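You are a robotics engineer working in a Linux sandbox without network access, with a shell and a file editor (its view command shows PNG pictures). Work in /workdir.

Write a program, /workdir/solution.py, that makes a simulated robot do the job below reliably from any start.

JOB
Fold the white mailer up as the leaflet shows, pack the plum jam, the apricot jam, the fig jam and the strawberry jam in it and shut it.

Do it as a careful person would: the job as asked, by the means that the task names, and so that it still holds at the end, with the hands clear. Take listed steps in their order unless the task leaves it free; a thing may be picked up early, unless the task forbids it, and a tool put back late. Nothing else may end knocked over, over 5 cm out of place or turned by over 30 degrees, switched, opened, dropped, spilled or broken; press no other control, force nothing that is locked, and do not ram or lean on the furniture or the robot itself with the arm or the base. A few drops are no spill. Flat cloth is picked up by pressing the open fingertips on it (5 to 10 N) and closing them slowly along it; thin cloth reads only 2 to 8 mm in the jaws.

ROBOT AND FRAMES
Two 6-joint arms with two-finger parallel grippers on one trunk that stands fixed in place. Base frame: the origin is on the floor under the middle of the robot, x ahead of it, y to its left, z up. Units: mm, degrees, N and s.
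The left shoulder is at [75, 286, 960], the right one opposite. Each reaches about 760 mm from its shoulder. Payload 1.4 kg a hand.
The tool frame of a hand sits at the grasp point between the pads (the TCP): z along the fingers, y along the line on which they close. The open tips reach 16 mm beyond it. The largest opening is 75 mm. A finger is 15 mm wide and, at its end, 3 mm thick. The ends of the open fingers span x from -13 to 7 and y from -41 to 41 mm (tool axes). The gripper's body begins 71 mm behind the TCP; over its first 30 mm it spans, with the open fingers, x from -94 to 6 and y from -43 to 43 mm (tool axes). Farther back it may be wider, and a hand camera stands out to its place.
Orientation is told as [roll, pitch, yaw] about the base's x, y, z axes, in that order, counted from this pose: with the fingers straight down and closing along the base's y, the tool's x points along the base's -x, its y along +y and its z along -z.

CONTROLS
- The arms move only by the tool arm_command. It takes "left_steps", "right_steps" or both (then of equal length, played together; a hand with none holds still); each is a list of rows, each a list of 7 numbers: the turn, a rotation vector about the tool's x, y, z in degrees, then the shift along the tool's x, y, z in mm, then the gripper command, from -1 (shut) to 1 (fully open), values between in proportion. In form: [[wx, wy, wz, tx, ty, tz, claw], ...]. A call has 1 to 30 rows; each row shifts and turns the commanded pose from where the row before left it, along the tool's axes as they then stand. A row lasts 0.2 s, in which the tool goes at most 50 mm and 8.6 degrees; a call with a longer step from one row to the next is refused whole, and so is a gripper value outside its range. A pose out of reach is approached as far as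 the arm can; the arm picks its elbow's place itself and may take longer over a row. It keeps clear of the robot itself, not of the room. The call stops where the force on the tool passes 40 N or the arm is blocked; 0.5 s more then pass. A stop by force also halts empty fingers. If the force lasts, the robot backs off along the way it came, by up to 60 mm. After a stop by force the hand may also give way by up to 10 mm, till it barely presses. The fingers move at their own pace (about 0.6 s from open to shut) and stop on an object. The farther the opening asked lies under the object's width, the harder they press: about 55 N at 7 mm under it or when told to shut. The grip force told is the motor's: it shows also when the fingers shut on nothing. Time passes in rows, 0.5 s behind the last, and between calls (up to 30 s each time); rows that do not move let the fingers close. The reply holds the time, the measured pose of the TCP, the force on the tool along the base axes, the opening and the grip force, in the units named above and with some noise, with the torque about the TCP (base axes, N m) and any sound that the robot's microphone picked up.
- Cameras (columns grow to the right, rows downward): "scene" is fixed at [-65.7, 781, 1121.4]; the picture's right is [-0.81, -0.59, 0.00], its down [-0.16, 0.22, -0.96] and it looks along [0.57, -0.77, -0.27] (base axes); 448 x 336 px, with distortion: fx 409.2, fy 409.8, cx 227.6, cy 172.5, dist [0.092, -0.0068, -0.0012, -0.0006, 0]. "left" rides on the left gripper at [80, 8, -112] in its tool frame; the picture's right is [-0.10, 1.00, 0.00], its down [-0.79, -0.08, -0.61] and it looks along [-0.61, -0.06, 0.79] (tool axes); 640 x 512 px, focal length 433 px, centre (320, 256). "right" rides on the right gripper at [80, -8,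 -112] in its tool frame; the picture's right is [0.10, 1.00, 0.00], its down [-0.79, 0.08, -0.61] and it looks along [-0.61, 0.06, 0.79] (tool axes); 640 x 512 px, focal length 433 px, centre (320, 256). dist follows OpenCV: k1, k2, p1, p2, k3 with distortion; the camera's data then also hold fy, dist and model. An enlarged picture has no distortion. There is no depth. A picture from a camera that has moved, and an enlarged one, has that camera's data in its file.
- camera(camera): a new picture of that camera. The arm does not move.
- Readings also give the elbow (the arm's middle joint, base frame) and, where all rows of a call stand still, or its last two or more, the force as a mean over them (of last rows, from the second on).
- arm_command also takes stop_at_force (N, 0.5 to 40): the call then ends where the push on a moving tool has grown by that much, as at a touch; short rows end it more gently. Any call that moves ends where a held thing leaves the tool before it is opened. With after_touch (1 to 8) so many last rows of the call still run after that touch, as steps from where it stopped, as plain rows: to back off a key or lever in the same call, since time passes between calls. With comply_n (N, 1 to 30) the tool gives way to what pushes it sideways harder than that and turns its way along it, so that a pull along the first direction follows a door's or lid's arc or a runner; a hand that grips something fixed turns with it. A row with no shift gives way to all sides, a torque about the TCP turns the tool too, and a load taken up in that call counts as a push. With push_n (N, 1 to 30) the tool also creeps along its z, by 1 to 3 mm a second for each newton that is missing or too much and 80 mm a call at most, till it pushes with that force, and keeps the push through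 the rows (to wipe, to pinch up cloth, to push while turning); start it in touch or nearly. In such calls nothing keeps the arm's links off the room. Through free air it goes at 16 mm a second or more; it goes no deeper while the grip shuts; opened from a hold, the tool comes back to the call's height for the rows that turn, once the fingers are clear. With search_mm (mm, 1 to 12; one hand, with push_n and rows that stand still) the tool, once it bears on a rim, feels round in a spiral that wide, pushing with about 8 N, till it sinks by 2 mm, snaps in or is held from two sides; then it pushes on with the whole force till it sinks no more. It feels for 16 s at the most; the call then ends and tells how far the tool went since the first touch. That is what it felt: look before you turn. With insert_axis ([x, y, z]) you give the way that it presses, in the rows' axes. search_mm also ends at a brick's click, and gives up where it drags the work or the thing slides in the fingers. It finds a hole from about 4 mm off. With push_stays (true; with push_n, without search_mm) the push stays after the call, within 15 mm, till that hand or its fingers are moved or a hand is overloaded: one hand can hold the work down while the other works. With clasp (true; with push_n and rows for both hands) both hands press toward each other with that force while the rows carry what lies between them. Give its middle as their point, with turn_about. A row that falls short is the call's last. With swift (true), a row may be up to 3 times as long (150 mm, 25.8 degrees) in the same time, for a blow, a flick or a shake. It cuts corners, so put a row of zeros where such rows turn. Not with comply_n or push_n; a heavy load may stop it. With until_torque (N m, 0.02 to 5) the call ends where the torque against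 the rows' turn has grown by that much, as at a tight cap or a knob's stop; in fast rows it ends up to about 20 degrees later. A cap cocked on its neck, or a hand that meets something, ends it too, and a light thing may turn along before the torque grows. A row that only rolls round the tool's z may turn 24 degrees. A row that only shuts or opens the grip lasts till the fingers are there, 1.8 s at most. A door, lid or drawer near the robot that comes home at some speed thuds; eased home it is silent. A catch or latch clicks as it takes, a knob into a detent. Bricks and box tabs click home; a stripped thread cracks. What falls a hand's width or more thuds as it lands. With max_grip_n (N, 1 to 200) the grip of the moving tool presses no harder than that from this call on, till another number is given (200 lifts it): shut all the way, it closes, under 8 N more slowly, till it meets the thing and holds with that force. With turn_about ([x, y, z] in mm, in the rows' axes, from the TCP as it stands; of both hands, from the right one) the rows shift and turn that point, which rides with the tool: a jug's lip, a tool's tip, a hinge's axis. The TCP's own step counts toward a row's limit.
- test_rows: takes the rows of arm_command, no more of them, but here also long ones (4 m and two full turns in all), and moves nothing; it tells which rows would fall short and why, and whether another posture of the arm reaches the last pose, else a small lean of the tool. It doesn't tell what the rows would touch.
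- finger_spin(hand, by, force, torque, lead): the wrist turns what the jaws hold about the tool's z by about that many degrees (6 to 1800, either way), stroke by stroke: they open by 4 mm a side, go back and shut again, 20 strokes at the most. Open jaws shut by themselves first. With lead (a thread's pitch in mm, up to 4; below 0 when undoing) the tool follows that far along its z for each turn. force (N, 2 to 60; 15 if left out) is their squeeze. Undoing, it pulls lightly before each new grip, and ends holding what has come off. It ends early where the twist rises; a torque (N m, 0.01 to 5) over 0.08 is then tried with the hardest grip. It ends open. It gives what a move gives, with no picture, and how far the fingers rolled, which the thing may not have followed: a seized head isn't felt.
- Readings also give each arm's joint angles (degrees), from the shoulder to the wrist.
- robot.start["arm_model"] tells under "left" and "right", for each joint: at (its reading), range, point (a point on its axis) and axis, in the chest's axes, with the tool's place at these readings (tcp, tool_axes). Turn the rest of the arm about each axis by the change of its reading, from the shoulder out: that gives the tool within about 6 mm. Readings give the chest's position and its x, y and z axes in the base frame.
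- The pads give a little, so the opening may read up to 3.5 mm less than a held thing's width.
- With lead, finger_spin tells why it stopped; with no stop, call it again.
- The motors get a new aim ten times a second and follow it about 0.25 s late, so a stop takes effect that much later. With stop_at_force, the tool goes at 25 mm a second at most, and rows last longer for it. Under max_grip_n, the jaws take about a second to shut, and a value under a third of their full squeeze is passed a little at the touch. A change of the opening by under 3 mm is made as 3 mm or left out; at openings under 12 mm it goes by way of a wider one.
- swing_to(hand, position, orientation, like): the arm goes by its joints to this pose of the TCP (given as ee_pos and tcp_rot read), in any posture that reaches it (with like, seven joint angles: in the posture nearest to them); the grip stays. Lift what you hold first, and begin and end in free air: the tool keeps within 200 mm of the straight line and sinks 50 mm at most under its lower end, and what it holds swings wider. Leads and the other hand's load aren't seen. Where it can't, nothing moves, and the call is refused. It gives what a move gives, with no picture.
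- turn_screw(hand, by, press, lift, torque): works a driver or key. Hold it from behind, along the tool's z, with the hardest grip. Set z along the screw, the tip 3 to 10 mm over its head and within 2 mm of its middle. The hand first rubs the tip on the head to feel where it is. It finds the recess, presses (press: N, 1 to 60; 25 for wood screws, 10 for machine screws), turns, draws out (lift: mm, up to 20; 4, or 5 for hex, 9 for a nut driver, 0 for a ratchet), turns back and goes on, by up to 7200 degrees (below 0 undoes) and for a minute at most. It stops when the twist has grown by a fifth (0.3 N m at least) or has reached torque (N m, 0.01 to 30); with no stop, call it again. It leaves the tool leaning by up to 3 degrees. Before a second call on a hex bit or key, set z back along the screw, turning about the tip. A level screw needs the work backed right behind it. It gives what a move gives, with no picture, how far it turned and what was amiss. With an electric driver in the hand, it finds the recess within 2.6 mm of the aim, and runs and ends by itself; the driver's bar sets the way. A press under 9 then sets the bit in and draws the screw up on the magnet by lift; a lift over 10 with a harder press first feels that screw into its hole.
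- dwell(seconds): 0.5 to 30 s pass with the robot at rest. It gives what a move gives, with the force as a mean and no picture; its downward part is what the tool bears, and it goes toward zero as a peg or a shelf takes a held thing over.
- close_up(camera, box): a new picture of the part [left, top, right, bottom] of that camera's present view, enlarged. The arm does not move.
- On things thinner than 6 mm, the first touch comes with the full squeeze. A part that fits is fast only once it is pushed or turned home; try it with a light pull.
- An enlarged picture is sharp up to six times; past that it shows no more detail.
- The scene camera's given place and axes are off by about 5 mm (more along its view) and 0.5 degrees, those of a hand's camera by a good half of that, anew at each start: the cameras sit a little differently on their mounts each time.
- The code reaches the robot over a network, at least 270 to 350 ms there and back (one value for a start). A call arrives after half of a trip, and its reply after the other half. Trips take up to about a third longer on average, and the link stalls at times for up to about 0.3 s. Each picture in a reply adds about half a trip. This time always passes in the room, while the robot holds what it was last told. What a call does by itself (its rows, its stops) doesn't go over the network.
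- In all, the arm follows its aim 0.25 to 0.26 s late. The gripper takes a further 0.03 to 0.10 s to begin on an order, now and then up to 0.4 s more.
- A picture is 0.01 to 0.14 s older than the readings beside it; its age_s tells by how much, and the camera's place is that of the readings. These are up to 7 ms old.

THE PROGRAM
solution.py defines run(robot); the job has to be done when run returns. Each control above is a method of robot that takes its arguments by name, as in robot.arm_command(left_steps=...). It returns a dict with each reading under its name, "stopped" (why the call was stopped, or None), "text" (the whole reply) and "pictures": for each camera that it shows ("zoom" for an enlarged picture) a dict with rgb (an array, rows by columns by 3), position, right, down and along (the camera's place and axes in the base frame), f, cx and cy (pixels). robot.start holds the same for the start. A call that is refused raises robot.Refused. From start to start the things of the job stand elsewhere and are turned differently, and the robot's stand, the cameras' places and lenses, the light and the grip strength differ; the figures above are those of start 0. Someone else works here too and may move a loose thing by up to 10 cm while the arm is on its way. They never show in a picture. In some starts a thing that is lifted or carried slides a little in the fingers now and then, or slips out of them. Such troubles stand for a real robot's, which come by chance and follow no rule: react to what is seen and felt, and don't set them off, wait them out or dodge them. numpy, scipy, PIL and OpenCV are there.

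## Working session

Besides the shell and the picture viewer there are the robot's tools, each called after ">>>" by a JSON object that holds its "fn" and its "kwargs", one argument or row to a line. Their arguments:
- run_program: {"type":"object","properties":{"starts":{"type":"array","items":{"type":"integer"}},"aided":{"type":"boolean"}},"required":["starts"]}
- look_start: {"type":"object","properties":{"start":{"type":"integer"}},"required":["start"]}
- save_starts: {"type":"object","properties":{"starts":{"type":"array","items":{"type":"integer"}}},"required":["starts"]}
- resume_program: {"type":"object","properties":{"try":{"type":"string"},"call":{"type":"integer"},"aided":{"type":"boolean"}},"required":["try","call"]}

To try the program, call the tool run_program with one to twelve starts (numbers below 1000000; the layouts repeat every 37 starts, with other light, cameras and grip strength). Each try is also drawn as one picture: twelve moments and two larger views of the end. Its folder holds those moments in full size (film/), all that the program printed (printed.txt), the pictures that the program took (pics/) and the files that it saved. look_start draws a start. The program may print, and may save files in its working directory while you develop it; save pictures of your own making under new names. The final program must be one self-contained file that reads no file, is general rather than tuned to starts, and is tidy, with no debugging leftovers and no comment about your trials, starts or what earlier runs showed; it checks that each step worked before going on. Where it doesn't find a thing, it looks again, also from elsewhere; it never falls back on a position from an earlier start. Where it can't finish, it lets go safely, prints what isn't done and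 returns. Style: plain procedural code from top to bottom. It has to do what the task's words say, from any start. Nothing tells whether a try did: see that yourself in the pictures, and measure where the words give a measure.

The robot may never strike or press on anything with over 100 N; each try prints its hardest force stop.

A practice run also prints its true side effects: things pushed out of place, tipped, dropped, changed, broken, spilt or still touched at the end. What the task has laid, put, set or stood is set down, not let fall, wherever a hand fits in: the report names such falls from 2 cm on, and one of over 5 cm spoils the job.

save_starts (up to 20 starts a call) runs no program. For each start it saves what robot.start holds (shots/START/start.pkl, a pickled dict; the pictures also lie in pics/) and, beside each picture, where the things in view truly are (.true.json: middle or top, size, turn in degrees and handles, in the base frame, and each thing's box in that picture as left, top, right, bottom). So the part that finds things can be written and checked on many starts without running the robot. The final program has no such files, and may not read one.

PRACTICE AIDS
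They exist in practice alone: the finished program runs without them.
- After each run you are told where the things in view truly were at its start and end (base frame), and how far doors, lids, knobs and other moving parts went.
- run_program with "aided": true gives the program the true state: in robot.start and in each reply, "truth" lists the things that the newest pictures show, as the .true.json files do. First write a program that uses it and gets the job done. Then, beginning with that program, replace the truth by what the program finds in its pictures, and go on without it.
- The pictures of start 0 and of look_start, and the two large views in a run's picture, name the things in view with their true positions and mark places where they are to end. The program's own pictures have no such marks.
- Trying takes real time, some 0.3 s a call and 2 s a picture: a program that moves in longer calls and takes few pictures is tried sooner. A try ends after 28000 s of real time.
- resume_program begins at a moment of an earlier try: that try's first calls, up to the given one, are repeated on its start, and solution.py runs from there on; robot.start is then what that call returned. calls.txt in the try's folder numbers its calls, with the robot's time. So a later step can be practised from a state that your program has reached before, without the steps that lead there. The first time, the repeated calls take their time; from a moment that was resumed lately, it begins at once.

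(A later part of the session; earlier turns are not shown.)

```bash
cd /workdir; cat src/g_fold.py
```

```text
# ---------------------------------------------------------------- creasing flaps that lie flat
# A crease keeps about 0.6 of what it is bent beyond 14 degrees, so a flap has to go far past upright to stay upright.

def plan_jaws(hand, name, keys):
    """Plans a stroke in which one fingertip pins the card inside a crease while the jaws tilt about it."""
    crease, out, _ = FLAPS[name]
    way = heading(out)

    def point(option, inside, tilt, grip, z=0, press=0, shut=False, share=1):
        flip, slant = option
        aside = {'tuck': -30 * flip, 'front': -30}.get(name, 0)
        pivot = np.array([crease[0], crease[1] + aside, CARD + z + 4 * abs(sin(slant))]) - inside * way
        axes = rot(tilt * heading(out - 90)) @ rot(slant * way) @ tool_axes(out + 90 * flip)
        result = at(pivot, axes, grip, flip, [0, 0, -press], shut)
        result.off[1] *= share
        return result

    options = [(abs(slant) / 6, (flip, slant)) for flip in (1, -1) for slant in range(-35, 36, 5)]
    return easiest(hand, point, options, lambda P: [P(*key) for key in keys])


def plan_lift(hand, name):
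    depth, tilt = FLAPS[name][2], 46 if name[0] == 'inner' else 54
    plan = plan_jaws(hand, name, [(65 - depth, -6, 75, 0, 16), (7, -6, 75, 70), (7, tilt, depth), (7, tilt, 75, 8)])
    plan.tilt = tilt
    return plan


def lift_flap(plan, name, attempt):
    """Hooks the free edge of a flat flap with one fingertip and swings it up, so that it keeps standing off the table."""
    hand, J, (crease, out, depth) = plan.hand, plan.point, FLAPS[name]
    bias, press = ((-2.6, 16), (-4, 16), (-3.2, 20), (-5, 18), (-1.5, 16))[attempt % 5]
    wide, near = 65 - depth, depth + 5

    def hooked(angle, force):
        return J(inside, bias + angle, np.hypot(span - (depth - 1) * (1 - cos(angle)), (depth - 1) * sin(angle)), 0, force, True)

    approach(hand, lambda: J(wide, -6, 75, 70))
    doubt(FOLD[name], 25)
    move(hand, [J(wide, -6, 75, 20), J(wide, -6, 75, 5), J(wide, -6, 75, 3.5, 4, share=-1)], 12, 0, 9)
    for sweep in (15, 22):
        move(hand, [J(sweep, -6, near, 3, 4, share=-1)] * 2, 12, 1)
        inside = near / 2 - (fingertips(hand) - world([*crease, 0])) @ heading(S.x[BOX[2]] + out)
        if inside > 6:
            break
    move(hand, [J(inside, bias, near, -1, press, share=0.4)] * 2, 12, 0)
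    span, tilt = gap(hand), bias + 14
    move(hand, [hooked(angle, press) for angle in (0, 0, 0.7, 1.5, 2.2, 3, 4, 6, 9, 14)], 10)
    if gap(hand) > depth - 8 and squeeze(hand) > 3:
        inside, span, tilt = inside + gap(hand) - span, gap(hand), plan.tilt
        move(hand, [hooked(angle, 20) for angle in np.linspace(16, tilt - bias, 8)], 10, 2, 12)
    span = gap(hand)
    move(hand, [J(inside, tilt, span, 3), J(inside, tilt, min(span + 14, 75), 4), J(inside, tilt, 75, 8),
                J(inside - 4, tilt / 2, 75, 30), J(inside - 4, 0, 75, 70)], 10, 2, 200)
    check(hand, {name: 0.45 * tilt * (span > depth - 12)})


def plan_fold(hand, name, angle):
    depth = FLAPS[name][2]
    inside = 69 - depth * cos(angle)
    return plan_jaws(hand, name, [(inside, -1, 75, 0, 18), (inside, -1, 75, max(depth * sin(angle) + 45, 85)), (inside, 54, 50),
                                  (inside, 54, 8)])


def fold_flap(plan, name):
    """Gets a fingertip behind a flap that stands off the table and shuts the jaws over it.

    The tuck flap is folded less than the others: its spring against the front wall is what keeps the lid shut.
    """
    hand, J, depth, start = plan.hand, plan.point, FLAPS[name][2], fold(name)
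    inside, height = 69 - depth * cos(start), depth * sin(start)
    most = 54 if name != 'tuck' else 47 if start < 50 else 49
    last_grip = 7 if name != 'tuck' else inside * cos(most) + 4.5
    approach(hand, lambda: J(inside, -1, 75, height + 45))
    doubt(FOLD[name], 35)
    arc = []
    for angle in np.arange(start + 2, 170, 4):
        edge = np.array([inside + depth * cos(angle), depth * sin(angle)])
        reach = np.sqrt(max(edge @ edge - height ** 2, 100))
        tilt = np.degrees(np.arctan2(edge[1], edge[0]) - np.arctan2(height, reach))
        if tilt > most:
            break
        arc.append(J(inside, tilt, min(reach - 4, 75), 0, 20))
    move(hand, [J(inside, -1, 75, 15), J(inside, -1, 75, -2), J(inside, 1, 75, 0, 18)] + [J(inside, 1, 66, 0, 18)] * 2 + arc,
         12, 0, 10)
    move(hand, [J(inside, most, grip, 0, 17) for grip in np.linspace(max(reach - 6, last_grip), last_grip, 12)], 10, 3, 200)
    move(hand, [J(inside, most, last_grip + 23, 0, 10), J(inside, most - 15, 60, 0, 4), J(inside, 20, 75, 4),
                J(inside, 0, 75, 85)], 10, 2)
    check(hand, {name: 23 + most})


def plan_press(hand, name):
    depth = FLAPS[name][2]
    inside = min(depth + 6, 68 - depth * cos(fold(name)))
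    plan = plan_jaws(hand, name, [(inside, 0, 75, 0, 16), (inside, 0, 75, depth + 35), (inside, 25, inside), (inside, 40, 33)])
    plan.inside = inside
    return plan


def press_flap(plan, name):
    """Presses a standing flap down nearly flat on its panel, after which it stays upright."""
    hand, J, depth, inside = plan.hand, plan.point, FLAPS[name][2], plan.inside
    approach(hand, lambda: J(inside, 0, 75, depth + 30))
    doubt(FOLD[name], 25)
    move(hand, [J(inside, 0, 75, 15), J(inside, 0, 75, -2), J(inside, 3, 75, 0, 16)], 12)
    arc = [J(inside, 12, inside + 8, 0, 18), J(inside, 25, inside + 2, 0, 20)]
    for angle in np.linspace(125, 168, 9):
        radius = np.interp(angle, [125, 170], [0.6 * inside, depth - 11])
        du, dz = inside + radius * cos(angle) + 2 * sin(angle), radius * sin(angle) - 2 * cos(angle) - 1.4
        arc.append(J(inside, np.degrees(np.arctan2(dz, du)), np.hypot(du, dz) - 1, 0, 24, share=angle <= 140))
    move(hand, arc, 10, 4)
    move(hand, [J(inside, 30, 35, 0, 14), J(inside, 25, inside, 0, 6), J(inside, 8, 75, 2), J(inside - 5, 0, 75, depth + 35)],
         14, 2)
    S.pressed.add(name)
    check(hand, {name: 92})


def next_stroke(hand, name, attempt):
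    """The planner and the stroke that take a flap one step further."""
    if fold(name) < 13:
        return lambda: plan_lift(hand, name), partial(lift_flap, name=name, attempt=attempt)
    if fold(name) < 60 or name not in WINGS:
        return lambda: plan_fold(hand, name, fold(name)), partial(fold_flap, name=name)
    return lambda: plan_press(hand, name), partial(press_flap, name=name)


def raise_handle(attempt):
    """Works on the flap that is best within reach, to drag the blank by. If none is, slides the blank nearer."""
    def merit(choice):
        score = min(next_stroke(*choice, attempt)[0]().score, plan_fold(*choice, 25).score, 9)
        return score + 6 * (fold(choice[1]) >= 13) + 2 * (choice[0] == 'left') + 2 * (choice[1] in WINGS)

    choice = max(product(SIDE, [*WINGS, 'front', 'tuck']), key=merit)
    if merit(choice) < 4:
        return slide(np.array([max(365, S.edge + 45), 195]))
    planner, stroke = next_stroke(*choice, attempt)
    stroke(planner())


def raise_flap(name, least, usual):
    """Works on a flap till it stays at this angle or more; a wing also till it has been pressed."""
    def stroke(attempt):
        planner, work = next_stroke('left', name, attempt)
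        work(placed_for(usual, planner))

    until(lambda: fold(name) >= least and (name in S.pressed or name not in WINGS), stroke, 'a flap could not be raised', 16)


def crease_flaps():
    """Creases what cannot be backed up later: the lid's wings and tuck, and the inner walls."""
    until(handles, raise_handle, 'no flap could be raised', 12)
    for name in sorted(WINGS, key=fold, reverse=True):
        raise_flap(name, 84, (365, 195, 12))
    for name in (('inner', 1), ('inner', -1)):
        raise_flap(name, 13, (385, 200, 8))
    raise_flap('tuck', 60, (360, 185, 62))


# ---------------------------------------------------------------- the front and the back wall

def plan_hold(hand, options, grip, press, worker):
    """Plans how a hand presses the floor down with its fingertips, clear of the working hand."""
    def point(option, z=0, force=0):
        return at([*option[0], CARD + z], tool_axes(*option[1:]), grip, 0, [0, 0, -force])

    plan = easiest(hand, point, options, lambda P: [P(0, press), P(100)], worker)
    plan.press = press
    return plan


def hold_down(plan):
    hand, P = plan.hand, plan.point
    approach(hand, lambda: P(100))
    move(hand, [P(12), P(-2), P(0, plan.press)], 15)
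    S.holding[hand] = S.aim[hand]


def with_holder(plan, holder):
    plan.holder, plan.score = holder, min(plan.score, holder.score + 3)
    return plan


def let_go(hand):
    """Lifts the holding hand straight up."""
    point = S.holding.pop(hand)
    move(hand, [shifted(point, 4 * UP), shifted(point, 100 * UP)], 15)


def plan_front_wall():
    def point(option, angle, force=0, up=0):
        place = [-57.5 - 48 * cos(angle) - 2 * sin(angle), -25, 1.4 + 48 * sin(angle) - 1.4 * cos(angle) + up]
        return at(place, tool_axes(*option), 0, 0, [force * sin(angle), 0, force * cos(angle)])

    options = [(abs(lean - 25) / 4 + toward / 10, (yaw, toward, lean))
               for yaw in (90, 0, -90) for toward in (0, 15, 30, 45) for lean in (15, 25, 35)]
    plan = easiest('right', point, options, lambda P: [P(50, up=60), P(50), P(110), P(165)])
    azimuth = outward('left', world([60, 50, 0])) - S.x[BOX[2]]
    options = [(lean / 8 + abs(yaw) / 30 + abs(toward) / 30 + cost, (spot, azimuth + yaw, azimuth + toward, lean))
               for cost, spot in ((0, (42, 55)), (1, (85, 50))) for yaw in range(-90, 91, 30)
               for toward in range(-60, 61, 30) for lean in (10, 20, 30, 40)]
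    return with_holder(plan, plan_hold('left', options, 0, 20, plan.bulk))


def raise_front_wall(_):
    """Presses the front wall far inward, so that it stays upright; that bends its ears back."""
    plan = placed_for((390, 160, 22), plan_front_wall)
    P = plan.point
    hold_down(plan.holder)
    approach('right', lambda: P(50, up=60))
    doubt(FOLD['front'], 25)
    for s in (1, -1):
        expect(FOLD['front ear', s], -40, 15)
    move('right', [P(50), P(75, 1), P(100, 3), P(120, 4), P(135, 5)], 12)
    for angle, force in ((145, 6), (153, 8), (160, 10), (163, 13), (163, 16)):
        move('right', [P(angle, force)], 6, 4)
    move('right', [P(163, 16)] * 6 + [P(150, 3), P(120), P(90), P(60), P(60, up=60)], 12, 2)
    let_go('left')
    check('right', {'front': 95})


# How the back wall is swung over by the left wing: its angle, the lid's slope, how far the wrist leads that slope,
# and the push along u and z. The lead bends the lid's crease early, or wall and lid would jam in a straight line.
BACK_SWING = [(0, 0, 0, 0, 0), (10, 10, 0, 0, 1), (20, 20, 0, 0, 1), (30, 26, 0, -1, 1), (45, 33, 2, -3, 1), (60, 30, 6, -6, 1),
              (75, 22, 11, -9, 1), (90, 15, 14, -11, 0), (105, 14, 10, -9, -2), (120, 19, 3, -7, -5), (135, 26, 0, -6, -9),
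              (148, 32, 0, -4, -12), (160, 36, 0, -2, -15), (166, 38, 0, -1, -18)]


def wing_point(option, s, angles, out=28, grip=2, shut=False, force=(0, 0, 0)):
    """A way point with the jaws astride a wing, the fingertips so far out from its crease."""
    flip, slant = option
    return on(('wing', s), angles, [182, s * (76.7 + out), 0], rot(slant * UP) @ tool_axes(flip, -90 * s, 90), grip, force, shut)


def plan_back_wall():
    def point(option, back, slope, wing=45, lead=0, **more):
        result = wing_point(option, 1, {'back': back, 'lid': slope - back, ('wing', 1): wing}, **more)
        result.R = rot(lead * heading(S.x[BOX[2]] + 90)) @ result.R
        return result

    start = (fold('back'), fold('back') + fold('lid'), fold(('wing', 1)))
    plan = easiest('left', point, [(abs(slant - 10) / 2, (0, slant)) for slant in (10, 5, 15, 20)],
                   lambda P: [P(*start, out=100, grip=40), P(*start)],
                   further=lambda P: [P(*stage[:2], lead=stage[2]) for stage in BACK_SWING[1::3]]
                   + [P(86, 11, 72, out=95, grip=44)])
    options = [((lean - 30) / 4, ((-23, -5), 0, 0, lean)) for lean in (30, 34, 38, 42)]
    return with_holder(plan, plan_hold('right', options, 70, 22, plan.bulk))


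def raise_back_wall(_):
    """Holds the lid by its left wing and drives the back wall far inward with it, so that the wall stays upright."""
    plan = placed_for((390, 160, 22), plan_back_wall)
    G, wing = plan.point, ('wing', 1)
    hold_down(plan.holder)
    holder = S.holding['right']
    start = (fold('back'), fold('back') + fold('lid'), fold(wing))
    approach('left', lambda: G(*start, out=100, grip=40))
    move('left', [G(*start, grip=40)], 15)
    move('left', [G(*start, shut=True)], 10, 3, 200)
    if gap('left') < 1.2:
        raise Upset('the jaws missed the wing')
    doubt([FOLD['back'], FOLD['lid'], FOLD[wing]], 35)
    for s in (1, -1):
        expect(FOLD['back ear', s], -38, 15)
    stages = [stage for stage in BACK_SWING if stage[0] >= start[0]]
    for part in (stages[:-8], stages[-8:-4], stages[-4:-1], stages[-1:] * 8):
        if part:
            braced = aim((holder.p, holder.R), holder.grip, holder.force - part[-1][3] * heading(S.x[BOX[2]]))
            way = [G(back, slope, lead=lead, shut=True, force=(du, 0, dz)) for back, slope, lead, du, dz in part]
            drive({'left': way, 'right': [braced]}, 12)
            if np.linalg.norm(true_pose('left')[0] - S.aim['left'].p) > 34:
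                raise Upset('the back wall has jammed')
    back_up = ([G(back, slope, shut=True) for back, slope in ((150, 36), (135, 36), (120, 32), (100, 22))]
               + [G(86, 11, 68, shut=True)])
    drive({'left': back_up, 'right': [holder]}, 12)
    move('left', [G(86, 11, 72, grip=44)] * 2 + [G(86, 11, 76, out=95, grip=44)], 12, 2)
    let_go('right')
    for name, angle in (('back', 84), ('lid', -74), (wing, 69), ('front', 81)):
        expect(FOLD[name], angle, 8)
    survey('left', ['back', 'lid'])


# ---------------------------------------------------------------- the sides

PACKING_PLACE = (400, 100, 52)
BEHIND = 47    # how far outside its wall a fingertip has to be to get behind an ear that is bent back


def plan_ear(hand, wall):
    """Plans how one fingertip sweeps an ear in round the wall's end and the jaws pinch it to the wall."""
    s, k, name = SIDE[hand], 1 if wall == 'back' else -1, (wall + ' ear', SIDE[hand])

    def point(option, du, dv, grip, low=0, force=(0, 0), up=0):
        flip, yaw, roll, lean = option
        z = 33 - 21 * low
        axes = (rot([0, 12 * k * low, 0]) @ tool_axes(90 * s * flip + yaw, -90 * s + yaw, lean - (16 if flip > 0 else 2) * low)
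                @ rot(roll * UP))
        place = [k * (57.5 + z * cos(fold(wall)) / sin(fold(wall)) + du), s * (84.8 + dv), z + up]
        return at(place, axes, grip, k * s * flip, [k * force[0], s * force[1], 0])

    options = [(abs(yaw) / 4 + abs(roll) / 4 + abs(lean - 44) / 3, (flip, yaw, roll, lean))
               for flip in (1, -1) for yaw in range(-15, 16, 5) for roll in (-10, -5, 0, 5, 10) for lean in (36, 40, 44, 48)]
    plan = easiest(hand, point, options, lambda P: [P(BEHIND, 55, 15, 1, up=20), P(BEHIND, 26, 15, 1), P(-20, 28, 40, 1),
                                                    P(-33, 2, 54), P(-26, -22, 44), P(-9, -22, 10), P(-30, 60, 54, up=60)])
    plan.name = name
    return plan


def fold_ear(plan):
    hand, P = plan.hand, plan.point

    def swept(angle, grip, force=0.0, low=0.0, radius=33):
        return P(3 * cos(angle) - radius * sin(angle), radius * cos(angle) + 2 * sin(angle), grip, low,
                 (-force * cos(angle), -force * sin(angle)))

    approach(hand, lambda: P(-30, 60, 54, up=70))
    expect(FOLD[plan.name], 30, 50)
    move(hand, [P(BEHIND, 60, 15, 1, up=70), P(BEHIND, 55, 15, 1, up=20), P(BEHIND, 26, 15, 1)], 15)
    move(hand, [P(8, 32, 20, 1, (-3, 0))] + [swept(angle, grip, 3, 1, 35) for angle, grip in ((15, 28), (30, 36), (45, 44))], 10)
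    move(hand, [swept(angle, grip, 3 + angle / 40, low) for angle, grip, low in ((60, 50, 0.6), (75, 54, 0.25), (90, 54, 0))], 10)
    move(hand, [swept(angle, grip, 3 + angle / 30) for angle, grip in ((105, 51), (120, 45), (133, 38))], 8)
    move(hand, [P(-20, -22, 25, 0, (0, -5)), P(-14, -22, 17, 0, (0, -3)), P(-9, -22, 11, 0, (0, -2))], 6, 3)
    move(hand, [P(-22, -22, 36), swept(120, 50), swept(90, 54), swept(65, 54, radius=36), P(-30, 60, 54, up=20),
                P(-30, 60, 54, up=70)], 10, 2)
    check(hand, {plan.name: 80}, 50)


def wall_point(s, slant, v, z, grip, lean=0, force=(0, 0), u=36, finger=-1):
    """A way point with the jaws across a side wall, told for the fingertip nearer the middle; the hand comes from the front."""
    return at([u, s * v, z], rot([-s * lean, 0, 0]) @ tool_axes(0, 0, slant), grip, finger * s, [0, s * force[0], force[1]])


def palm_point(s, z, grip, u=36, press=0):
    """The jaws astride the rolled side wall, so slanted that the palm between them bears on its top."""
    point = wall_point(s, 50, 89 - grip, z, grip, 0, (0, -press), u)
    point.off = np.array([6, 0, -66.0])
    return point


def plan_roll(hand):
    s = SIDE[hand]
    keys = [(230, 5, 0, 15), (195, 25, 0, 30), (150, 80, 0, 45), (92, 100, 0, 45), (56, 80, 50, 40), (52, 52, 42, 18),
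            (77, 24, 14), (170, 110, 60, 30)]
    return easiest(hand, partial(wall_point, s), [(abs(slant - 25) / 5, slant) for slant in range(10, 41, 5)],
                   lambda P: [P(*key) for key in keys],
                   further=lambda P: [palm_point(s, 18, 10, press=25), palm_point(s, 90, 36, 0)])


def roll_over(plan):
    """Swings the outer wall up and rolls the inner wall over the ears, till the jaws are astride both."""
    hand, P, outer = plan.hand, plan.point, ('outer', SIDE[plan.hand])
    approach(hand, lambda: P(170, 110, 60, 30))
    start = fold(outer)
    doubt([FOLD[name, SIDE[hand]] for name in ('outer', 'top', 'inner')], 35)
    if start < 20:
        move(hand, [P(230, 50, 0, 15), P(230, 12, 0, 15), P(230, 5, 0, 15)], 15, 2)
        move(hand, [P(212, 5, 0, 20), P(206, 6, 0, 22)], 8)
        arc = [P(88.2 + radius * cos(angle), radius * sin(angle), 0, lean, (-sin(angle), cos(angle)))
               for angle, radius, lean in ((8, 114, 26), (14, 110, 32), (22, 104, 38), (30, 100, 45), (45, 100, 45),
                                           (60, 100, 45), (75, 100, 45), (88, 100, 45))]
        move(hand, arc[:3], 8)
        move(hand, arc[3:] + [P(70, 90, 40, 45, (-2, -1))], 10, 0)
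    else:
        move(hand, [P(175, 60, 75, 48, finger=1), P(160, 30, 75, 48, finger=1)], 15)
        move(hand, [P(90.2 + 45 * cos(angle), 45 * sin(angle) - 2, 75, 48, finger=1)
                    for angle in np.linspace(max(start - 12, 25), 88, 6)], 10)
    move(hand, [P(*key) for key in ((56, 80, 50, 40, (-2, -2)), (50, 68, 48, 30, (-2, -3)), (52, 52, 42, 18, (-2, -3)),
                                    (58, 36, 36, 10, (-2, -2)), (64, 26, 29, 5, (-2, -1)))], 8)
    move(hand, [P(71, 28, 20), P(76, 33, 13), P(77, 36, 11)], 4, 2)


def press_wall(hand, u, grip, presses):
    """Bears on the rolled wall harder and harder, rocking a little, till a click is heard that was not heard before."""
    clicked = S.clicked
    try:
        for k, press in enumerate(presses):
            move(hand, [palm_point(SIDE[hand], 19, grip, u + 3 * (-1) ** k * (press > 12), press)], 5, 2)
            if S.clicked != clicked or felt(hand) > 32:
                break
    except Upset:
        pass


def latch(hand):
    """Pinches the rolled wall just so far that its tabs are over their slots, and presses it home.

    Where the tabs have caught on the floor short of the slots, the jaws comb the inner wall up to free them.
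    """
    W, pinch = partial(palm_point, SIDE[hand]), 8.6
    for u in (30, 26, 34, 30, 24, 36, 30):
        move(hand, [W(30, 14, u)], 6, 2, 200)
        if not S.clicked:
            set_jaws(hand, pinch)
            if gap(hand) > 10.6:
                move(hand, [W(30, 22, u), W(24, 22, u), W(30, 15, u), W(40, pinch, u)], 4, 5)
            miss = gap(hand) - 9.5
            if -0.5 < miss < 0.7:
                press_wall(hand, u, pinch, (4, 10, 16, 21, 25, 28, 30, 30, 32))
            pinch -= np.clip(miss, -0.7, 0.7)
            set_jaws(hand, 14)
        if S.clicked:
            press_wall(hand, u, 14, (12, 22, 28, 28))
            break
    move(hand, [W(22, 14, 30), W(24, 20, 30), W(26, 30, 30), W(45, 36, 20), W(90, 36, 0)], 10)


def plan_wall_grip(hand, worker):
    """Plans how a hand holds the mailer by the finished side wall, tilted a little to keep the other side down."""
    def point(slant, back, grip, shut=False):
        result = wall_point(SIDE[hand], slant, 85, 26 + back * cos(slant), grip, -1.5, (0, -4 * shut), 25 - back * sin(slant), 0)
        result.shut = shut
        return result

    return easiest(hand, point, [(abs(slant - 42) / 5, slant) for slant in range(22, 51, 4)], lambda P: [P(90, 36)], worker,
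                   lambda P: [P(0, 10)])


def grip_wall(plan):
    hand, P = plan.hand, plan.point
    approach(hand, lambda: P(90, 36))
    move(hand, [P(0, 36)], 12)
    move(hand, [P(0, 9, True)], 12, 5, 25)
    if not 5 < gap(hand) < 14:
        raise Upset('the jaws missed the side wall')
    S.holding[hand] = S.aim[hand]


def plan_side(hand):
    plans = [plan_roll(hand)]
    for wall in ('back', 'front'):
        if plans[-1].score <= -15:
            return plans[-1]
        plans.append(plan_ear(hand, wall))
    plan = SimpleNamespace(score=min(plan.score for plan in plans), bulk=np.vstack([plan.bulk for plan in plans]))
    if hand == 'left':
        return with_holder(plan, plan_wall_grip('right', plan.bulk))
    options = [(abs(lean - 25) / 8 + abs(yaw) / 10, ((0, v), flip + yaw, yaw - 90, lean))
               for v in (62, 50) for flip in (90, -90) for yaw in (0, -15, 15, -30, 30) for lean in (5, 15, 25, 35, 42)]
    return with_holder(plan, plan_hold('left', options, 50, 22, plan.bulk))


def close_side(hand, _):
    """Folds the two ears of the hand's own side in and locks the side wall over them, while the other hand holds the mailer."""
    s, other = SIDE[hand], OTHER[hand]
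    holder = placed_for((390, 150, 10) if s > 0 else (390, 195, 0), lambda: plan_side(hand), 30).holder
    (grip_wall if s > 0 else hold_down)(holder)
    for _ in range(5):
        walls = [wall for wall in ('front', 'back') if fold((wall + ' ear', s)) < 84]
        if not walls or fold(('outer', s)) > 20:
            break
        fold_ear(plan_ear(hand, walls[0]))
    else:
        raise Upset('an ear does not stay in')
    S.clicked = False
    roll_over(plan_roll(hand))
    latch(hand)
    clicked, parts = S.clicked, ['front', 'back', *((part, s) for part in ('front ear', 'back ear', 'outer', 'top', 'inner'))]
    for name in parts if clicked else ():
        expect(FOLD[name], 90, 1)
    for name, sprung in (('outer', 45), ('top', 37), ('inner', 75)) if not clicked else ():
        expect(FOLD[name, s], sprung, 20)
    park(hand)
    if s > 0:
        S.holding.pop(other)
        move(other, [holder.point(0, 36)] * 3 + [holder.point(90, 36)], 12, 1, 200)
    else:
        let_go(other)
    check(other, {('outer', s): fold(('outer', s))})
    if clicked and fold(('outer', s)) > 82:
        for name in parts:
            expect(FOLD[name], 90, 0)
            S.locked.add(name)


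def plan_square(s):
    """Plans how a wing that has come to lean outward is bent so far inward that it springs back to upright."""
    start = fold(('wing', s))
    peak = start + 16 + (94 - start) / 0.6

    def point(option, angle, **more):
        return wing_point(option, s, {('wing', s): angle}, **more)

    options = [(abs(slant) / 6, (flip, slant)) for flip in (0, 180) for slant in range(-36, 37, 6)]
    plan = max((easiest(hand, point, options, lambda P: [P(start, out=90, grip=40), P(start), P(peak), P(90, out=90, grip=40)])
                for hand in SIDE), key=lambda plan: plan.score)
    plan.start, plan.peak = start, peak
    return plan


def square_wing(s, _):
    plan = placed_for(PACKING_PLACE, lambda: plan_square(s), 105)
    hand, P, start, peak = plan.hand, plan.point, plan.start, plan.peak
    approach(hand, lambda: P(start, out=90, grip=40))
    move(hand, [P(start, grip=40)], 15)
    move(hand, [P(start, shut=True)], 10, 3, 200)
    doubt(FOLD['wing', s], 25)
    move(hand, [P(angle, shut=True) for angle in [*np.linspace(start, peak, 6), peak, peak, (peak + 90) / 2, 90]], 10)
    move(hand, [P(90, grip=40)] * 2 + [P(90, out=90, grip=40)], 12, 2)
    check(hand, {('wing', s): 90})


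def square_wings():
    """Sees to it that the lid's wings will go inside the side walls."""
    for name in [*WINGS, 'tuck']:
        doubt(FOLD[name], 8)
    until(lambda: max(map(spread, WINGS)) < 5, lambda _: survey('left', WINGS), 'the lid cannot be made out')
    for s in (1, -1):
        until(lambda: fold(('wing', s)) > 84, partial(square_wing, s), 'a wing of the lid leans outward', 3,
              lambda: fold(('wing', s)) > 76)


def fold_up():
    crease_flaps()
    raise_flap('front', 64, (360, 185, 62))
    until(lambda: fold('front') > 81, raise_front_wall, 'the front wall does not stay up')
    until(lambda: fold('back') > 74, raise_back_wall, 'the back wall does not stay up')
    for hand in ('right', 'left'):
        until(lambda: ('outer', SIDE[hand]) in S.locked, partial(close_side, hand), f'the {hand} side wall is not locked')
    square_wings()
```

```bash
cd /workdir; cat src/f_place.py
```

```text
# ---------------------------------------------------------------- trying again, and putting the mailer where a stroke can be done

# The flaps that can be raised from flat: a point on the crease, the way that the flap lies from there, and its depth.
FLAPS = {('wing', 1): ((186, 76.7), 90, 51.8), ('wing', -1): ((186, -76.7), -90, 51.8), 'tuck': ((231, 0), 0, 56),
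         'front': ((-57.5, 0), 180, 62.5), ('inner', 1): ((0, 158), 90, 58), ('inner', -1): ((0, -158), -90, 58)}
WINGS = [('wing', 1), ('wing', -1)]


def clear_hands():
    for hand in sorted(SIDE, key=lambda hand: hand in S.holding):
        withdraw(hand)


def recover():
    """After an upset: lets go, and sees how things stand."""
    doubt(BOX, (10, 10, 4))
    unsure = [name for name in CREASES if spread(name) > 20]
    for search in [partial(survey, hand, unsure) for hand in SIDE] + [lambda: locate([S.x[BOX[:2]], *LIKELY])] * 2:
        try:
            clear_hands()
            return search()
        except Upset:
            pass


def until(done, stroke, what, tries=4, passable=lambda: False):
    """Repeats a stroke, which is told the number of the try, till its work is seen to be done, or in the end passable."""
    for attempt in range(tries):
        if done():
            return
        try:
            stroke(attempt)
        except Upset:
            recover()
    if not done() and not passable():
        raise Unfinished(what)


def moved_with(points, place):
    """Where points that ride with the mailer come to when it is put at this place: x, y and azimuth."""
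    return (points - box_frame(S.x)[0]) @ rot((place[2] - S.x[BOX[2]]) * UP).T + [*place[:2], TABLE]


def leeway(card, place, inset):
    """How far the mailer would be from other things at this place, and from coming within inset of the table's edge."""
    return min(to_things(moved_with(card, place)).min(), place[0] - S.edge - inset + 8)


def route(target):
    """Places for the mailer on its way to the target, bulging out where the straight way is not clear."""
    start, card, routes = S.x[BOX], card_points(S.x), []
    way = np.array([*(target - start)[:2], wrapped(target[2] - start[2])])
    shares = np.linspace(0, 1, int(max(abs(way[2]) / 8, np.linalg.norm(way[:2]) / 30)) + 3)[:, None]
    for bulge in ((0, 0), (0, 40), (-40, 0), (40, 0), (-40, 50), (40, 50), (0, 90), (-50, 100), (50, 100)):
        places = start + shares * way + sin(180 * shares) * [*bulge, 0]
        routes.append((min(5, *(leeway(card, place, 30) for place in places[1:-1])) - np.hypot(*bulge) / 50, places))
    return max(routes, key=lambda pair: pair[0])[1]


def handles():
    """The flaps that stand firmly enough to drag the mailer by."""
    names = ['front'] if fold('back') > 20 else [*WINGS, 'front', 'tuck']
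    return [name for name in names if 55 < fold(name) < 115]


def plan_slide(shift):
    def point(option, z=0, force=0, share=0):
        spot, yaw, lean = option
        azimuth = outward('left', world([*spot, 0])) - S.x[BOX[2]] + yaw
        result = at([*spot, CARD + z], tool_axes(azimuth, azimuth, lean), 70, 0, [0, 0, -force])
        result.p += share * shift
        return result

    options = [(abs(yaw) / 20 + abs(lean - 15) / 8 + np.hypot(spot[0] - 50, spot[1]) / 40, (spot, yaw, lean))
               for spot in product((50, 0, -35), (0, 45, -45)) for yaw in (0, -30, 30) for lean in (5, 15, 25, 35)]
    return easiest('left', point, options, lambda P: [P(0, 14), P(90)], further=lambda P: [P(0, 14, 1), P(90, 0, 1)])


def slide(target):
    """Presses the open fingertips on the flat blank and slides it toward a place; it follows them most of the way."""
    shift = np.array([*(target - S.x[BOX[:2]]), 0])
    P = plan_slide(shift).point
    approach('left', lambda: P(90))
    move('left', [P(12), P(-1), P(0, 14)], 15, 2)
    way = [P(0, 14, 1), P(4, 0, 1), P(90, 0, 1)]
    S.x[BOX] += 0.7 * shift
    doubt(BOX, (30, 30, 10))
    move('left', way, 10)
    survey('left')


def plan_drag(hand, name, places):
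    """Plans a drag through these places, or only through the first ones if the hand cannot follow so far."""
    crease, out, _ = FLAPS[name]

    def point(option, z=0, grip=2, shut=False, place=None):
        flip, slant, _ = option
        result = at([*crease, 22 + z], rot(slant * heading(out)) @ tool_axes(out + 90 * flip), grip, shut=shut)
        if place is not None:
            result.p, result.R = moved_with(result.p, place), rot((place[2] - S.x[BOX[2]]) * UP) @ result.R
        return result

    counts = {max(int(len(places) * share), 2) for share in (1, 0.75, 0.5, 0.3)}
    options = [(20 * (1 - count / len(places)) + abs(slant) / 6, (flip, slant, count))
               for flip in (1, -1) for slant in range(-36, 37, 6) for count in counts]
    return easiest(hand, point, options, lambda P: [P(0, 44), P(65, 44)],
                   further=lambda P: [P(z, place=place) for place in places[P.args[0][2] - 1:0:-2] for z in (0, 65)])


def drag(target):
    """Drags the mailer by a standing flap toward a place, as far as one grip allows."""
    places = route(target)
    plan = max((plan_drag(hand, name, places) for hand in SIDE for name in handles()),
               key=lambda plan: plan.score + 3 * (plan.hand == 'left'))
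    hand, P, places = plan.hand, plan.point, places[1:plan.option[2]]
    approach(hand, lambda: P(65, 44))
    move(hand, [P(0, 44)], 15)
    move(hand, [P(shut=True)], 15, 5, 30)
    if gap(hand) < 1.2:
        raise Upset('the jaws missed the flap')
    doubt(BOX, (30, 30, 10))
    move(hand, [P(2, shut=True, place=place) for place in places], 12, 2)
    S.x[BOX] = places[-1]
    move(hand, [P(), P(0, 40), P(0, 40), P(65, 44)], 15, 2, 200)
    check(hand, {})


def better_place(usual, planner, inset):
    """A place near the usual one at which the planner's strokes score well, or None if the present one will do."""
    x, card = S.x, card_points(S.x)
    usual = np.array([max(usual[0], S.edge + inset), *usual[1:]])

    def remoteness(place):
        return np.linalg.norm(np.array([*(place - usual)[:2], wrapped(place[2] - usual[2])]) / [45, 55, 18])

    def merit(place):
        S.x = x.copy()
        S.x[BOX] = place
        score = min(planner().score, 11)
        S.x = x
        return score - remoteness(place)

    best, target = merit(x[BOX]) + 2.5 + min(leeway(card, x[BOX], inset), 0), None
    for steps in (product(range(-120, 121, 30), range(-120, 161, 40), range(-60, 61, 15)),
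                  product((-15, 0, 15), (-20, 0, 20), (-7, 0, 7))):
        for place in sorted((usual if target is None else target) + np.array(list(steps)), key=remoteness):
            if 11 - remoteness(place) > best and remoteness(place) < max(6 - best / 2, 3) and leeway(card, place, inset) >= 7:
                best, target = max((best, target), (merit(place), place), key=lambda pair: pair[0])
    return target


def push_tray():
    """Pushes the tray a little way off, with the open fingertips at its rim."""
    middle, axes = S.tray
    azimuth = (np.degrees(np.arctan2(axes[1, 0], axes[0, 0])) + 75) % 90 - 75

    def point(lean, ahead, z):
        R = tool_axes(azimuth, azimuth, lean)
        return aim((middle + (ahead - 90) * heading(azimuth) + z * UP - R @ [-7, 0, TIP], R), 70)

    P = easiest('right', point, [(abs(lean - 30) / 5, lean) for lean in range(25, 46, 5)],
                lambda P: [P(-18, 90), P(-18, 20)]).point
    park('left')
    go('right', P(-18, 90))
    S.pushed = True
    move('right', [P(-18, 8), P(-18, 8), P(34, 8), P(34, 8), P(18, 8), P(10, 110)], 8)
    find_tray()


def placed_for(usual, planner, inset=45):
    """The planner's plan, after the mailer has been dragged to a better place for it, or the tray pushed off, if need be."""
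    for _ in range(4):
        target = better_place(usual, planner, inset) if handles() else None
        if target is None:
            break
        drag(target)
    plan = planner()
    if plan.score < -4 and not S.pushed and cdist([S.tray[0]], card_points(S.x)).min() < 170:
        push_tray()
        return placed_for(usual, planner, inset)
    if plan.score <= -15:
        raise Upset('a stroke cannot be reached')
    return plan
```

```bash
cd /workdir; cat src/d_move.py; cat dev/mk.sh; cat dev/j.py | head -60; cat dev/r.py
```

```text
# ---------------------------------------------------------------- moving

def aim(pose, grip, force=(0, 0, 0), off=(0, 0, TIP), shut=False):
    """A way point: the true pose, the opening, and the force to give there at a point of the tool.

    With shut the jaws are told to close all the way, and the opening is the one that they should stop at.
    """
    return SimpleNamespace(p=np.asarray(pose[0], float), R=pose[1], grip=grip, force=np.asarray(force, float),
                           off=np.asarray(off, float), shut=shut)


def at(point, axes, grip=0.0, finger=0, force=(0, 0, 0), shut=False):
    """A way point told in the mailer's frame: where the fingertips are, or the inner edge of one of them."""
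    A = box_frame(S.x)[1]
    R = A @ axes
    off = [0, finger * (grip / 2 + 0.7), TIP]
    return aim((world(point) - R @ off, R), grip, A @ np.asarray(force, float), off, shut)


def on(panel, angles, point, axes, grip, force=(0, 0, 0), shut=False):
    """A way point that rides with a panel when the creases stand at these angles; told as for the flat blank."""
    R, t = panel_frames({**folds(S.x), **angles})[panel]
    return at(t + R @ np.asarray(point, float), R @ axes, grip, 0, force, shut)


def shifted(point, shift):
    return aim((point.p + shift, point.R), point.grip, shut=point.shut)


def take_reading(reply):
    """Keeps a reply, and follows the way that each joint last moved and what that does to its play."""
    S.reading = reply
    S.clicked |= 'click' in reply['text']
    for hand in SIDE:
        q = read_joints(hand)
        kept = np.ones(len(S.x))
        kept[ARM[hand][PLAY]] = np.exp(-np.abs(q - S.joints[hand]) / 30)
        S.x = S.x * kept
        S.P = S.P * np.outer(kept, kept) + np.diag((1 - kept ** 2) * PLAY_SPREAD ** 2)
        S.way[hand] = np.clip(S.way[hand] + (q - S.joints[hand]) / 0.4, -1, 1)
        S.joints[hand] = q


def felt(hand):
    return np.linalg.norm(S.reading[hand + '_contact_force'])


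def squeeze(hand):
    return S.reading[hand + '_finger_force']


def forget_aim(hand):
    """After a stop the commanded pose is no longer known, and is reckoned from the readings."""
    q = read_joints(hand)
    p, _, points, axes = chain(hand, q)
    load = torques(points, axes, p, S.reading[hand + '_contact_force']) + axes @ S.reading[hand + '_ft_torque']
    S.command[hand], S.reckoned[hand] = chain(hand, q - MOTOR_GIVE * load)[:2], True
    S.aim[hand] = aim(true_pose(hand), S.aim[hand].grip, shut=S.aim[hand].shut)


def claw(point):
    return -1.0 if point.shut else float(np.clip(point.grip / 37.5 - 1, -1, 1))


def rows_through(hand, points):
    """Rows for arm_command, with the arm's errors and its give under each point's force allowed for."""
    rows, way, last = [], S.way[hand], joints_for(hand, S.aim[hand].p, S.aim[hand].R)[0]
    for point in points:
        q = joints_for(hand, point.p, point.R)[0]
        way, last = np.clip(way + (q - last) / 0.4, -1, 1), q
        give = np.degrees(torques(*chain(hand, q)[2:], point.p + point.R @ point.off, point.force) / JOINT_STIFFNESS)
        p, R = chain(hand, q - joint_error(S.x, hand, gravity(hand, q), way) + give + FRICTION_LAG * way)[:2]
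        p0, R0 = S.command[hand]
        turn, shift = rot_vector(R0.T @ R), p - p0
        count = int(max(np.linalg.norm(turn) / 8.5, np.linalg.norm(shift) / 49)) + 1
        for k in range(count):
            rows.append([*(turn / count).tolist(), *((R0 @ rot(turn * k / count)).T @ shift / count).tolist(), claw(point)])
        S.command[hand], S.aim[hand] = (p, R), point
    return rows


def between(last, points, step):
    """The way points with straight steps of at most this length filled in."""
    out = []
    for point in points:
        turn = rot_vector(last.R.T @ point.R)
        count = int(max(np.linalg.norm(point.p - last.p) / step, np.linalg.norm(turn) / min(7, step / 2),
                        np.linalg.norm(point.force - last.force) / 3)) + 1
        for share in np.arange(1, count + 1) / count:
            p, grip, force, off = (a + (b - a) * share for a, b in (
                (last.p, point.p), (last.grip, point.grip), (last.force, point.force), (last.off, point.off)))
            out.append(aim((p, last.R @ rot(turn * share)), grip, force, off, point.shut))
        last = point
    return out


def within_reach(hand, point):
    """The way point, drawn in a little toward the shoulder if it would straighten the elbow."""
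    q, spare = joints_for(hand, point.p, point.R)
    shoulder, _, wrist = chain(hand, q)[2][1:4]
    p = point.p + np.clip(SPARE - spare, 0, 15) * (shoulder - wrist) / np.linalg.norm(shoulder - wrist)
    if margin(hand, p, point.R) < -1:
        raise Upset('a way point is out of reach')
    return aim((p, point.R), point.grip, point.force, point.off, point.shut)


def send(rows, grip_limit=None):
    """Runs these rows of each hand."""
    limit = {'max_grip_n': grip_limit} if grip_limit else {}
    take_reading(S.robot.arm_command(**{hand + '_steps': own for hand, own in rows.items()}, **limit))
    for hand in SIDE:
        if S.reading['stopped'] or f'{hand} hand out of reach' in S.reading['text']:
            forget_aim(hand)


def drive(ways, step=30.0, rest=1, grip_limit=None):
    """Takes one hand or both through their way points, with some rows of rest at the end.

    A hand that holds the mailer down takes up its push again after a stop. Card that comes out of the jaws is no
    reason to give up, as long as no jar is being carried.
    """
    ways = {hand: [within_reach(hand, point) for point in between(S.aim[hand], points, step)] for hand, points in ways.items()}
    count = max(map(len, ways.values())) + rest
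    ways = {hand: points + points[-1:] * (count - len(points)) for hand, points in ways.items()}
    done = 0
    while done < count:
        for hand, point in S.holding.items():
            if hand not in ways and S.aim[hand] is not point:
                send({hand: rows_through(hand, [point])})
        rows = {hand: rows_through(hand, points[done:done + 24])[:30] for hand, points in ways.items()}
        length, aims = max(map(len, rows.values())), dict(S.aim)
        send({hand: own + [[0.0] * 6 + own[-1][6:]] * (length - len(own)) for hand, own in rows.items()}, grip_limit)
        row = re.search(r'stopped in row (\d+).*left the tool', S.reading['text'])
        if row and not S.carrying:
            done += max(int(row[1]) - 1, 1)
        elif S.reading['stopped'] or any(np.linalg.norm(S.aim[hand].p - aims[hand].p) > 20 for hand in ways):
            raise Upset('the arm was stopped')
        else:
            done += 24


def move(hand, points, step=30.0, rest=1, grip_limit=None):
    drive({hand: points}, step, rest, grip_limit)


def set_jaws(hand, opening):
    """Moves the jaws alone."""
    last = S.aim[hand]
    S.aim[hand] = aim((last.p, last.R), opening, last.force, last.off)
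    send({hand: [[0.0] * 6 + [claw(S.aim[hand])]] * 7}, 200)


# ---------------------------------------------------------------- choosing postures and ways

def card_points(x):
    return on_panels(panel_poses(x), SPOTS[:, 0].astype(int), np.c_[SPOTS[:, 1:], np.zeros(len(SPOTS))])


def bulks(hand, points):
    return np.vstack([bulk(hand, point.p, point.R, point.grip) for point in points])


def to_things(points):
    """How far these points are from the robot's stand, the leaflet, the tray and the jars.

    The leaflet may be anywhere beyond the blank, except where a jar is being fetched from.
    """
    height = points[:, 2] - TABLE
    gaps = [np.maximum(points[:, 0] - 130, height - 130),
            np.maximum(S.far + 0.3 * height - points[:, 0], 110 - np.linalg.norm(points[:, :2] - S.fetching, axis=1))]
    if S.tray is not None:
        gaps.append(np.maximum(np.abs((points - S.tray[0]) @ S.tray[1])[:, :2].max(axis=1) - 90, height - 12))
    gaps += [np.maximum(np.linalg.norm(points[:, :2] - jar, axis=1) - 28, height - 56) for jar in S.jars]
    return np.min(gaps, axis=0)


def room(hand, point, card, other=None, first=FINGERS):
    """The room that the hand has at a way point. The fingers may touch the card unless first is 0.

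    Where the hand presses down, how far that is from the table's edge counts as room too.
    """
    balls = bulk(hand, point.p, point.R, point.grip)
    places, gaps = balls[:, :3], to_things(balls[:, :3])
    gaps[first:] = np.min([gaps[first:], places[first:, 2] - TABLE - 2, cdist(places[first:], card).min(axis=1)], axis=0)
    if other is not None:
        gaps = np.minimum(gaps, (cdist(places, other[:, :3]) - other[:, 3]).min(axis=1) - 32)
    pressing = [point.p[0] + point.R[0] @ [point.off[0], s * point.grip / 2, point.off[2]] - S.edge
                for s in (1, -1) if point.force[2] < -10]
    return min([np.min(gaps - balls[:, 3]), *pressing])


def easiest(hand, point, options, keys, other=None, further=lambda P: []):
    """Plans a stroke: of the (cost, option) pairs it takes the one whose key way points are best reached and have room.

    point(option, ...) makes the stroke's way points; keys and further list some, given that function with the option
    filled in. At the further ones the card will have moved. A score of 14 is the best; under 0 the stroke may well fail.
    """
    card, best = card_points(S.x), (-15.0, 0, options[0][1])
    for cost, option in sorted(options, key=lambda pair: pair[0]):
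        if 14 - cost <= best[0]:
            break
        P, reach, tight = partial(point, option), 14, 0
        checks = [(key, card) for key in keys(P)] + [(key, [[0, 0, 0]]) for key in further(P)]
        for key, _ in checks:
            spare = margin(hand, key.p, key.R)
            reach = min(reach, spare - 3 * max(4 - spare, 0))
            if reach - cost <= best[0]:
                break
        for key, obstacle in checks:
            if reach + tight - cost <= best[0]:
                break
            tight = min(tight, room(hand, key, obstacle, other) - 8)
        if reach + tight - cost > best[0]:
            best = (reach + tight - cost, cost, option)
    P = partial(point, best[2])
    return SimpleNamespace(hand=hand, score=best[0] + 0.6 * best[1], option=best[2], point=P,
                           bulk=bulks(hand, keys(P) + further(P)))


def other_hand(hand):
    return bulks(OTHER[hand], [S.aim[OTHER[hand]]])


def swing(hand, start, end):
    """Way points that turn the joints evenly from one way point to another."""
    first, last = joints_for(hand, start.p, start.R)[0], joints_for(hand, end.p, end.R)[0]
    count = int(np.abs(last - first).max() / 5) + 1
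    return [aim(chain(hand, q)[:2], end.grip, shut=end.shut) for q in np.linspace(first, last, count + 1)[1:-1]] + [end]


def settle(hand, p, R):
    """Has the robot itself take the arm to this pose of its readings, in the usual posture; the command is then known."""
    like = np.insert(joints_for(hand, p, R)[0], 2, 0)
    try:
        take_reading(S.robot.swing_to(hand=hand, position=p.tolist(), orientation=roll_pitch_yaw(R).tolist(), like=like.tolist()))
    except S.robot.Refused:
        return
    S.command[hand], S.reckoned[hand] = (p, R), False
    if S.reading['stopped']:
        forget_aim(hand)


def go(hand, point, rest=1):
    """Goes through free air to a way point, by as high a way as it takes to keep clear."""
    start, card, other, ways = S.aim[hand], card_points(S.x), other_hand(hand), []
    need = min(20, *(room(hand, end, card, other, 0) - 2 for end in (start, point)))
    for lift in (0, 40, 80, 130):
        ends = [shifted(end, UP * min(lift, max(TABLE + 90 + lift - end.p[2], 0))) for end in (start, point)]
        if lift == 0 or all(margin(hand, end.p, end.R) >= min(margin(hand, low.p, low.R), 3)
                            for end, low in zip(ends, (start, point))):
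            way = [ends[0], *swing(hand, *ends), point] if lift else swing(hand, start, point)
            ways.append((min(room(hand, step, card, other, 0) for step in way), way))
            if ways[-1][0] >= need:
                break
    move(hand, max(ways, key=lambda pair: pair[0])[1], rest=rest)
    if S.reckoned[hand]:
        settle(hand, *S.command[hand])


def park(hand):
    s = SIDE[hand]
    point = aim((np.array([290, 470 * s, 980]), tool_axes(10 * s)), 75)
    if np.linalg.norm(S.aim[hand].p - point.p) > 30:
        go(hand, point)


def withdraw(hand):
    """Lets go of whatever the hand is at, and draws it back along its fingers and up; a straight elbow is bent first."""
    S.holding.pop(hand, None)
    for _ in range(3):
        if S.reading[hand + '_joint angles'][3] < 20:
            p, R = true_pose(hand)
            settle(hand, p + 90 * UP - 70 * heading(outward(hand, p)), R)
        last = S.aim[hand] = aim(true_pose(hand), gap(hand))
        if last.p[2] > TABLE + 165:
            return
        eased = aim((last.p + 2 * UP, last.R), min(last.grip + 16, 75))
        back = shifted(eased, 35 * UP - 35 * last.R[:, 2])
        high = shifted(back, UP * max(TABLE + 170 - back.p[2], 0))
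        try:
            return move(hand, [eased] * 4 + [point for point in (back, high) if margin(hand, point.p, point.R) > 0], 12, 1, 200)
        except Upset:
            pass


#!/bin/bash
cd /workdir; cat src/[a-y]_*.py dev/h.py "$@" > solution.py; python3 -m py_compile solution.py
BATCHES=['093','097']
def job():
    S.fetching=np.zeros(2); S.free=SEATS[S.packed:]
    if fold('back')<20:
        S.jars=[]
        for k in range(6):
            views=find_jars()
            if len(S.jars)>=4: break
            try: stand_up(find_fallen_jar(views))
            except Upset: clear_hands()
    else:
        pack(); shut()
    clear_hands()

import glob as _g
def auto_resume(robot):
    for f in sorted(_g.glob('/workdir/runs/*/cp_*.pkl'),reverse=True):
        if not f.split('/')[3][:3] in BATCHES: continue
        n=int(f.split('cp_')[1][:-4]) if f.split('cp_')[1][:-4].isdigit() else -1
        a,b=pickle.load(open(f,'rb')); r=a['reading']
        if abs(r.get('clock',0)-robot.start['clock'])<3 and all(np.allclose(r[h+'_ee_pos'],robot.start[h+'_ee_pos'],atol=1.0) for h in SIDE):
            vars(S).update(a); vars(D).update(b); S.robot=Spy(robot); say('resumed',f); return
    raise SystemExit('no checkpoint')
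def run(robot):
    auto_resume(robot)
    try: job()
    except Exception: say('   !! ERROR',traceback.format_exc()[-600:])
    say('== end',D.n,S.reading.get('clock'),tstate())
```

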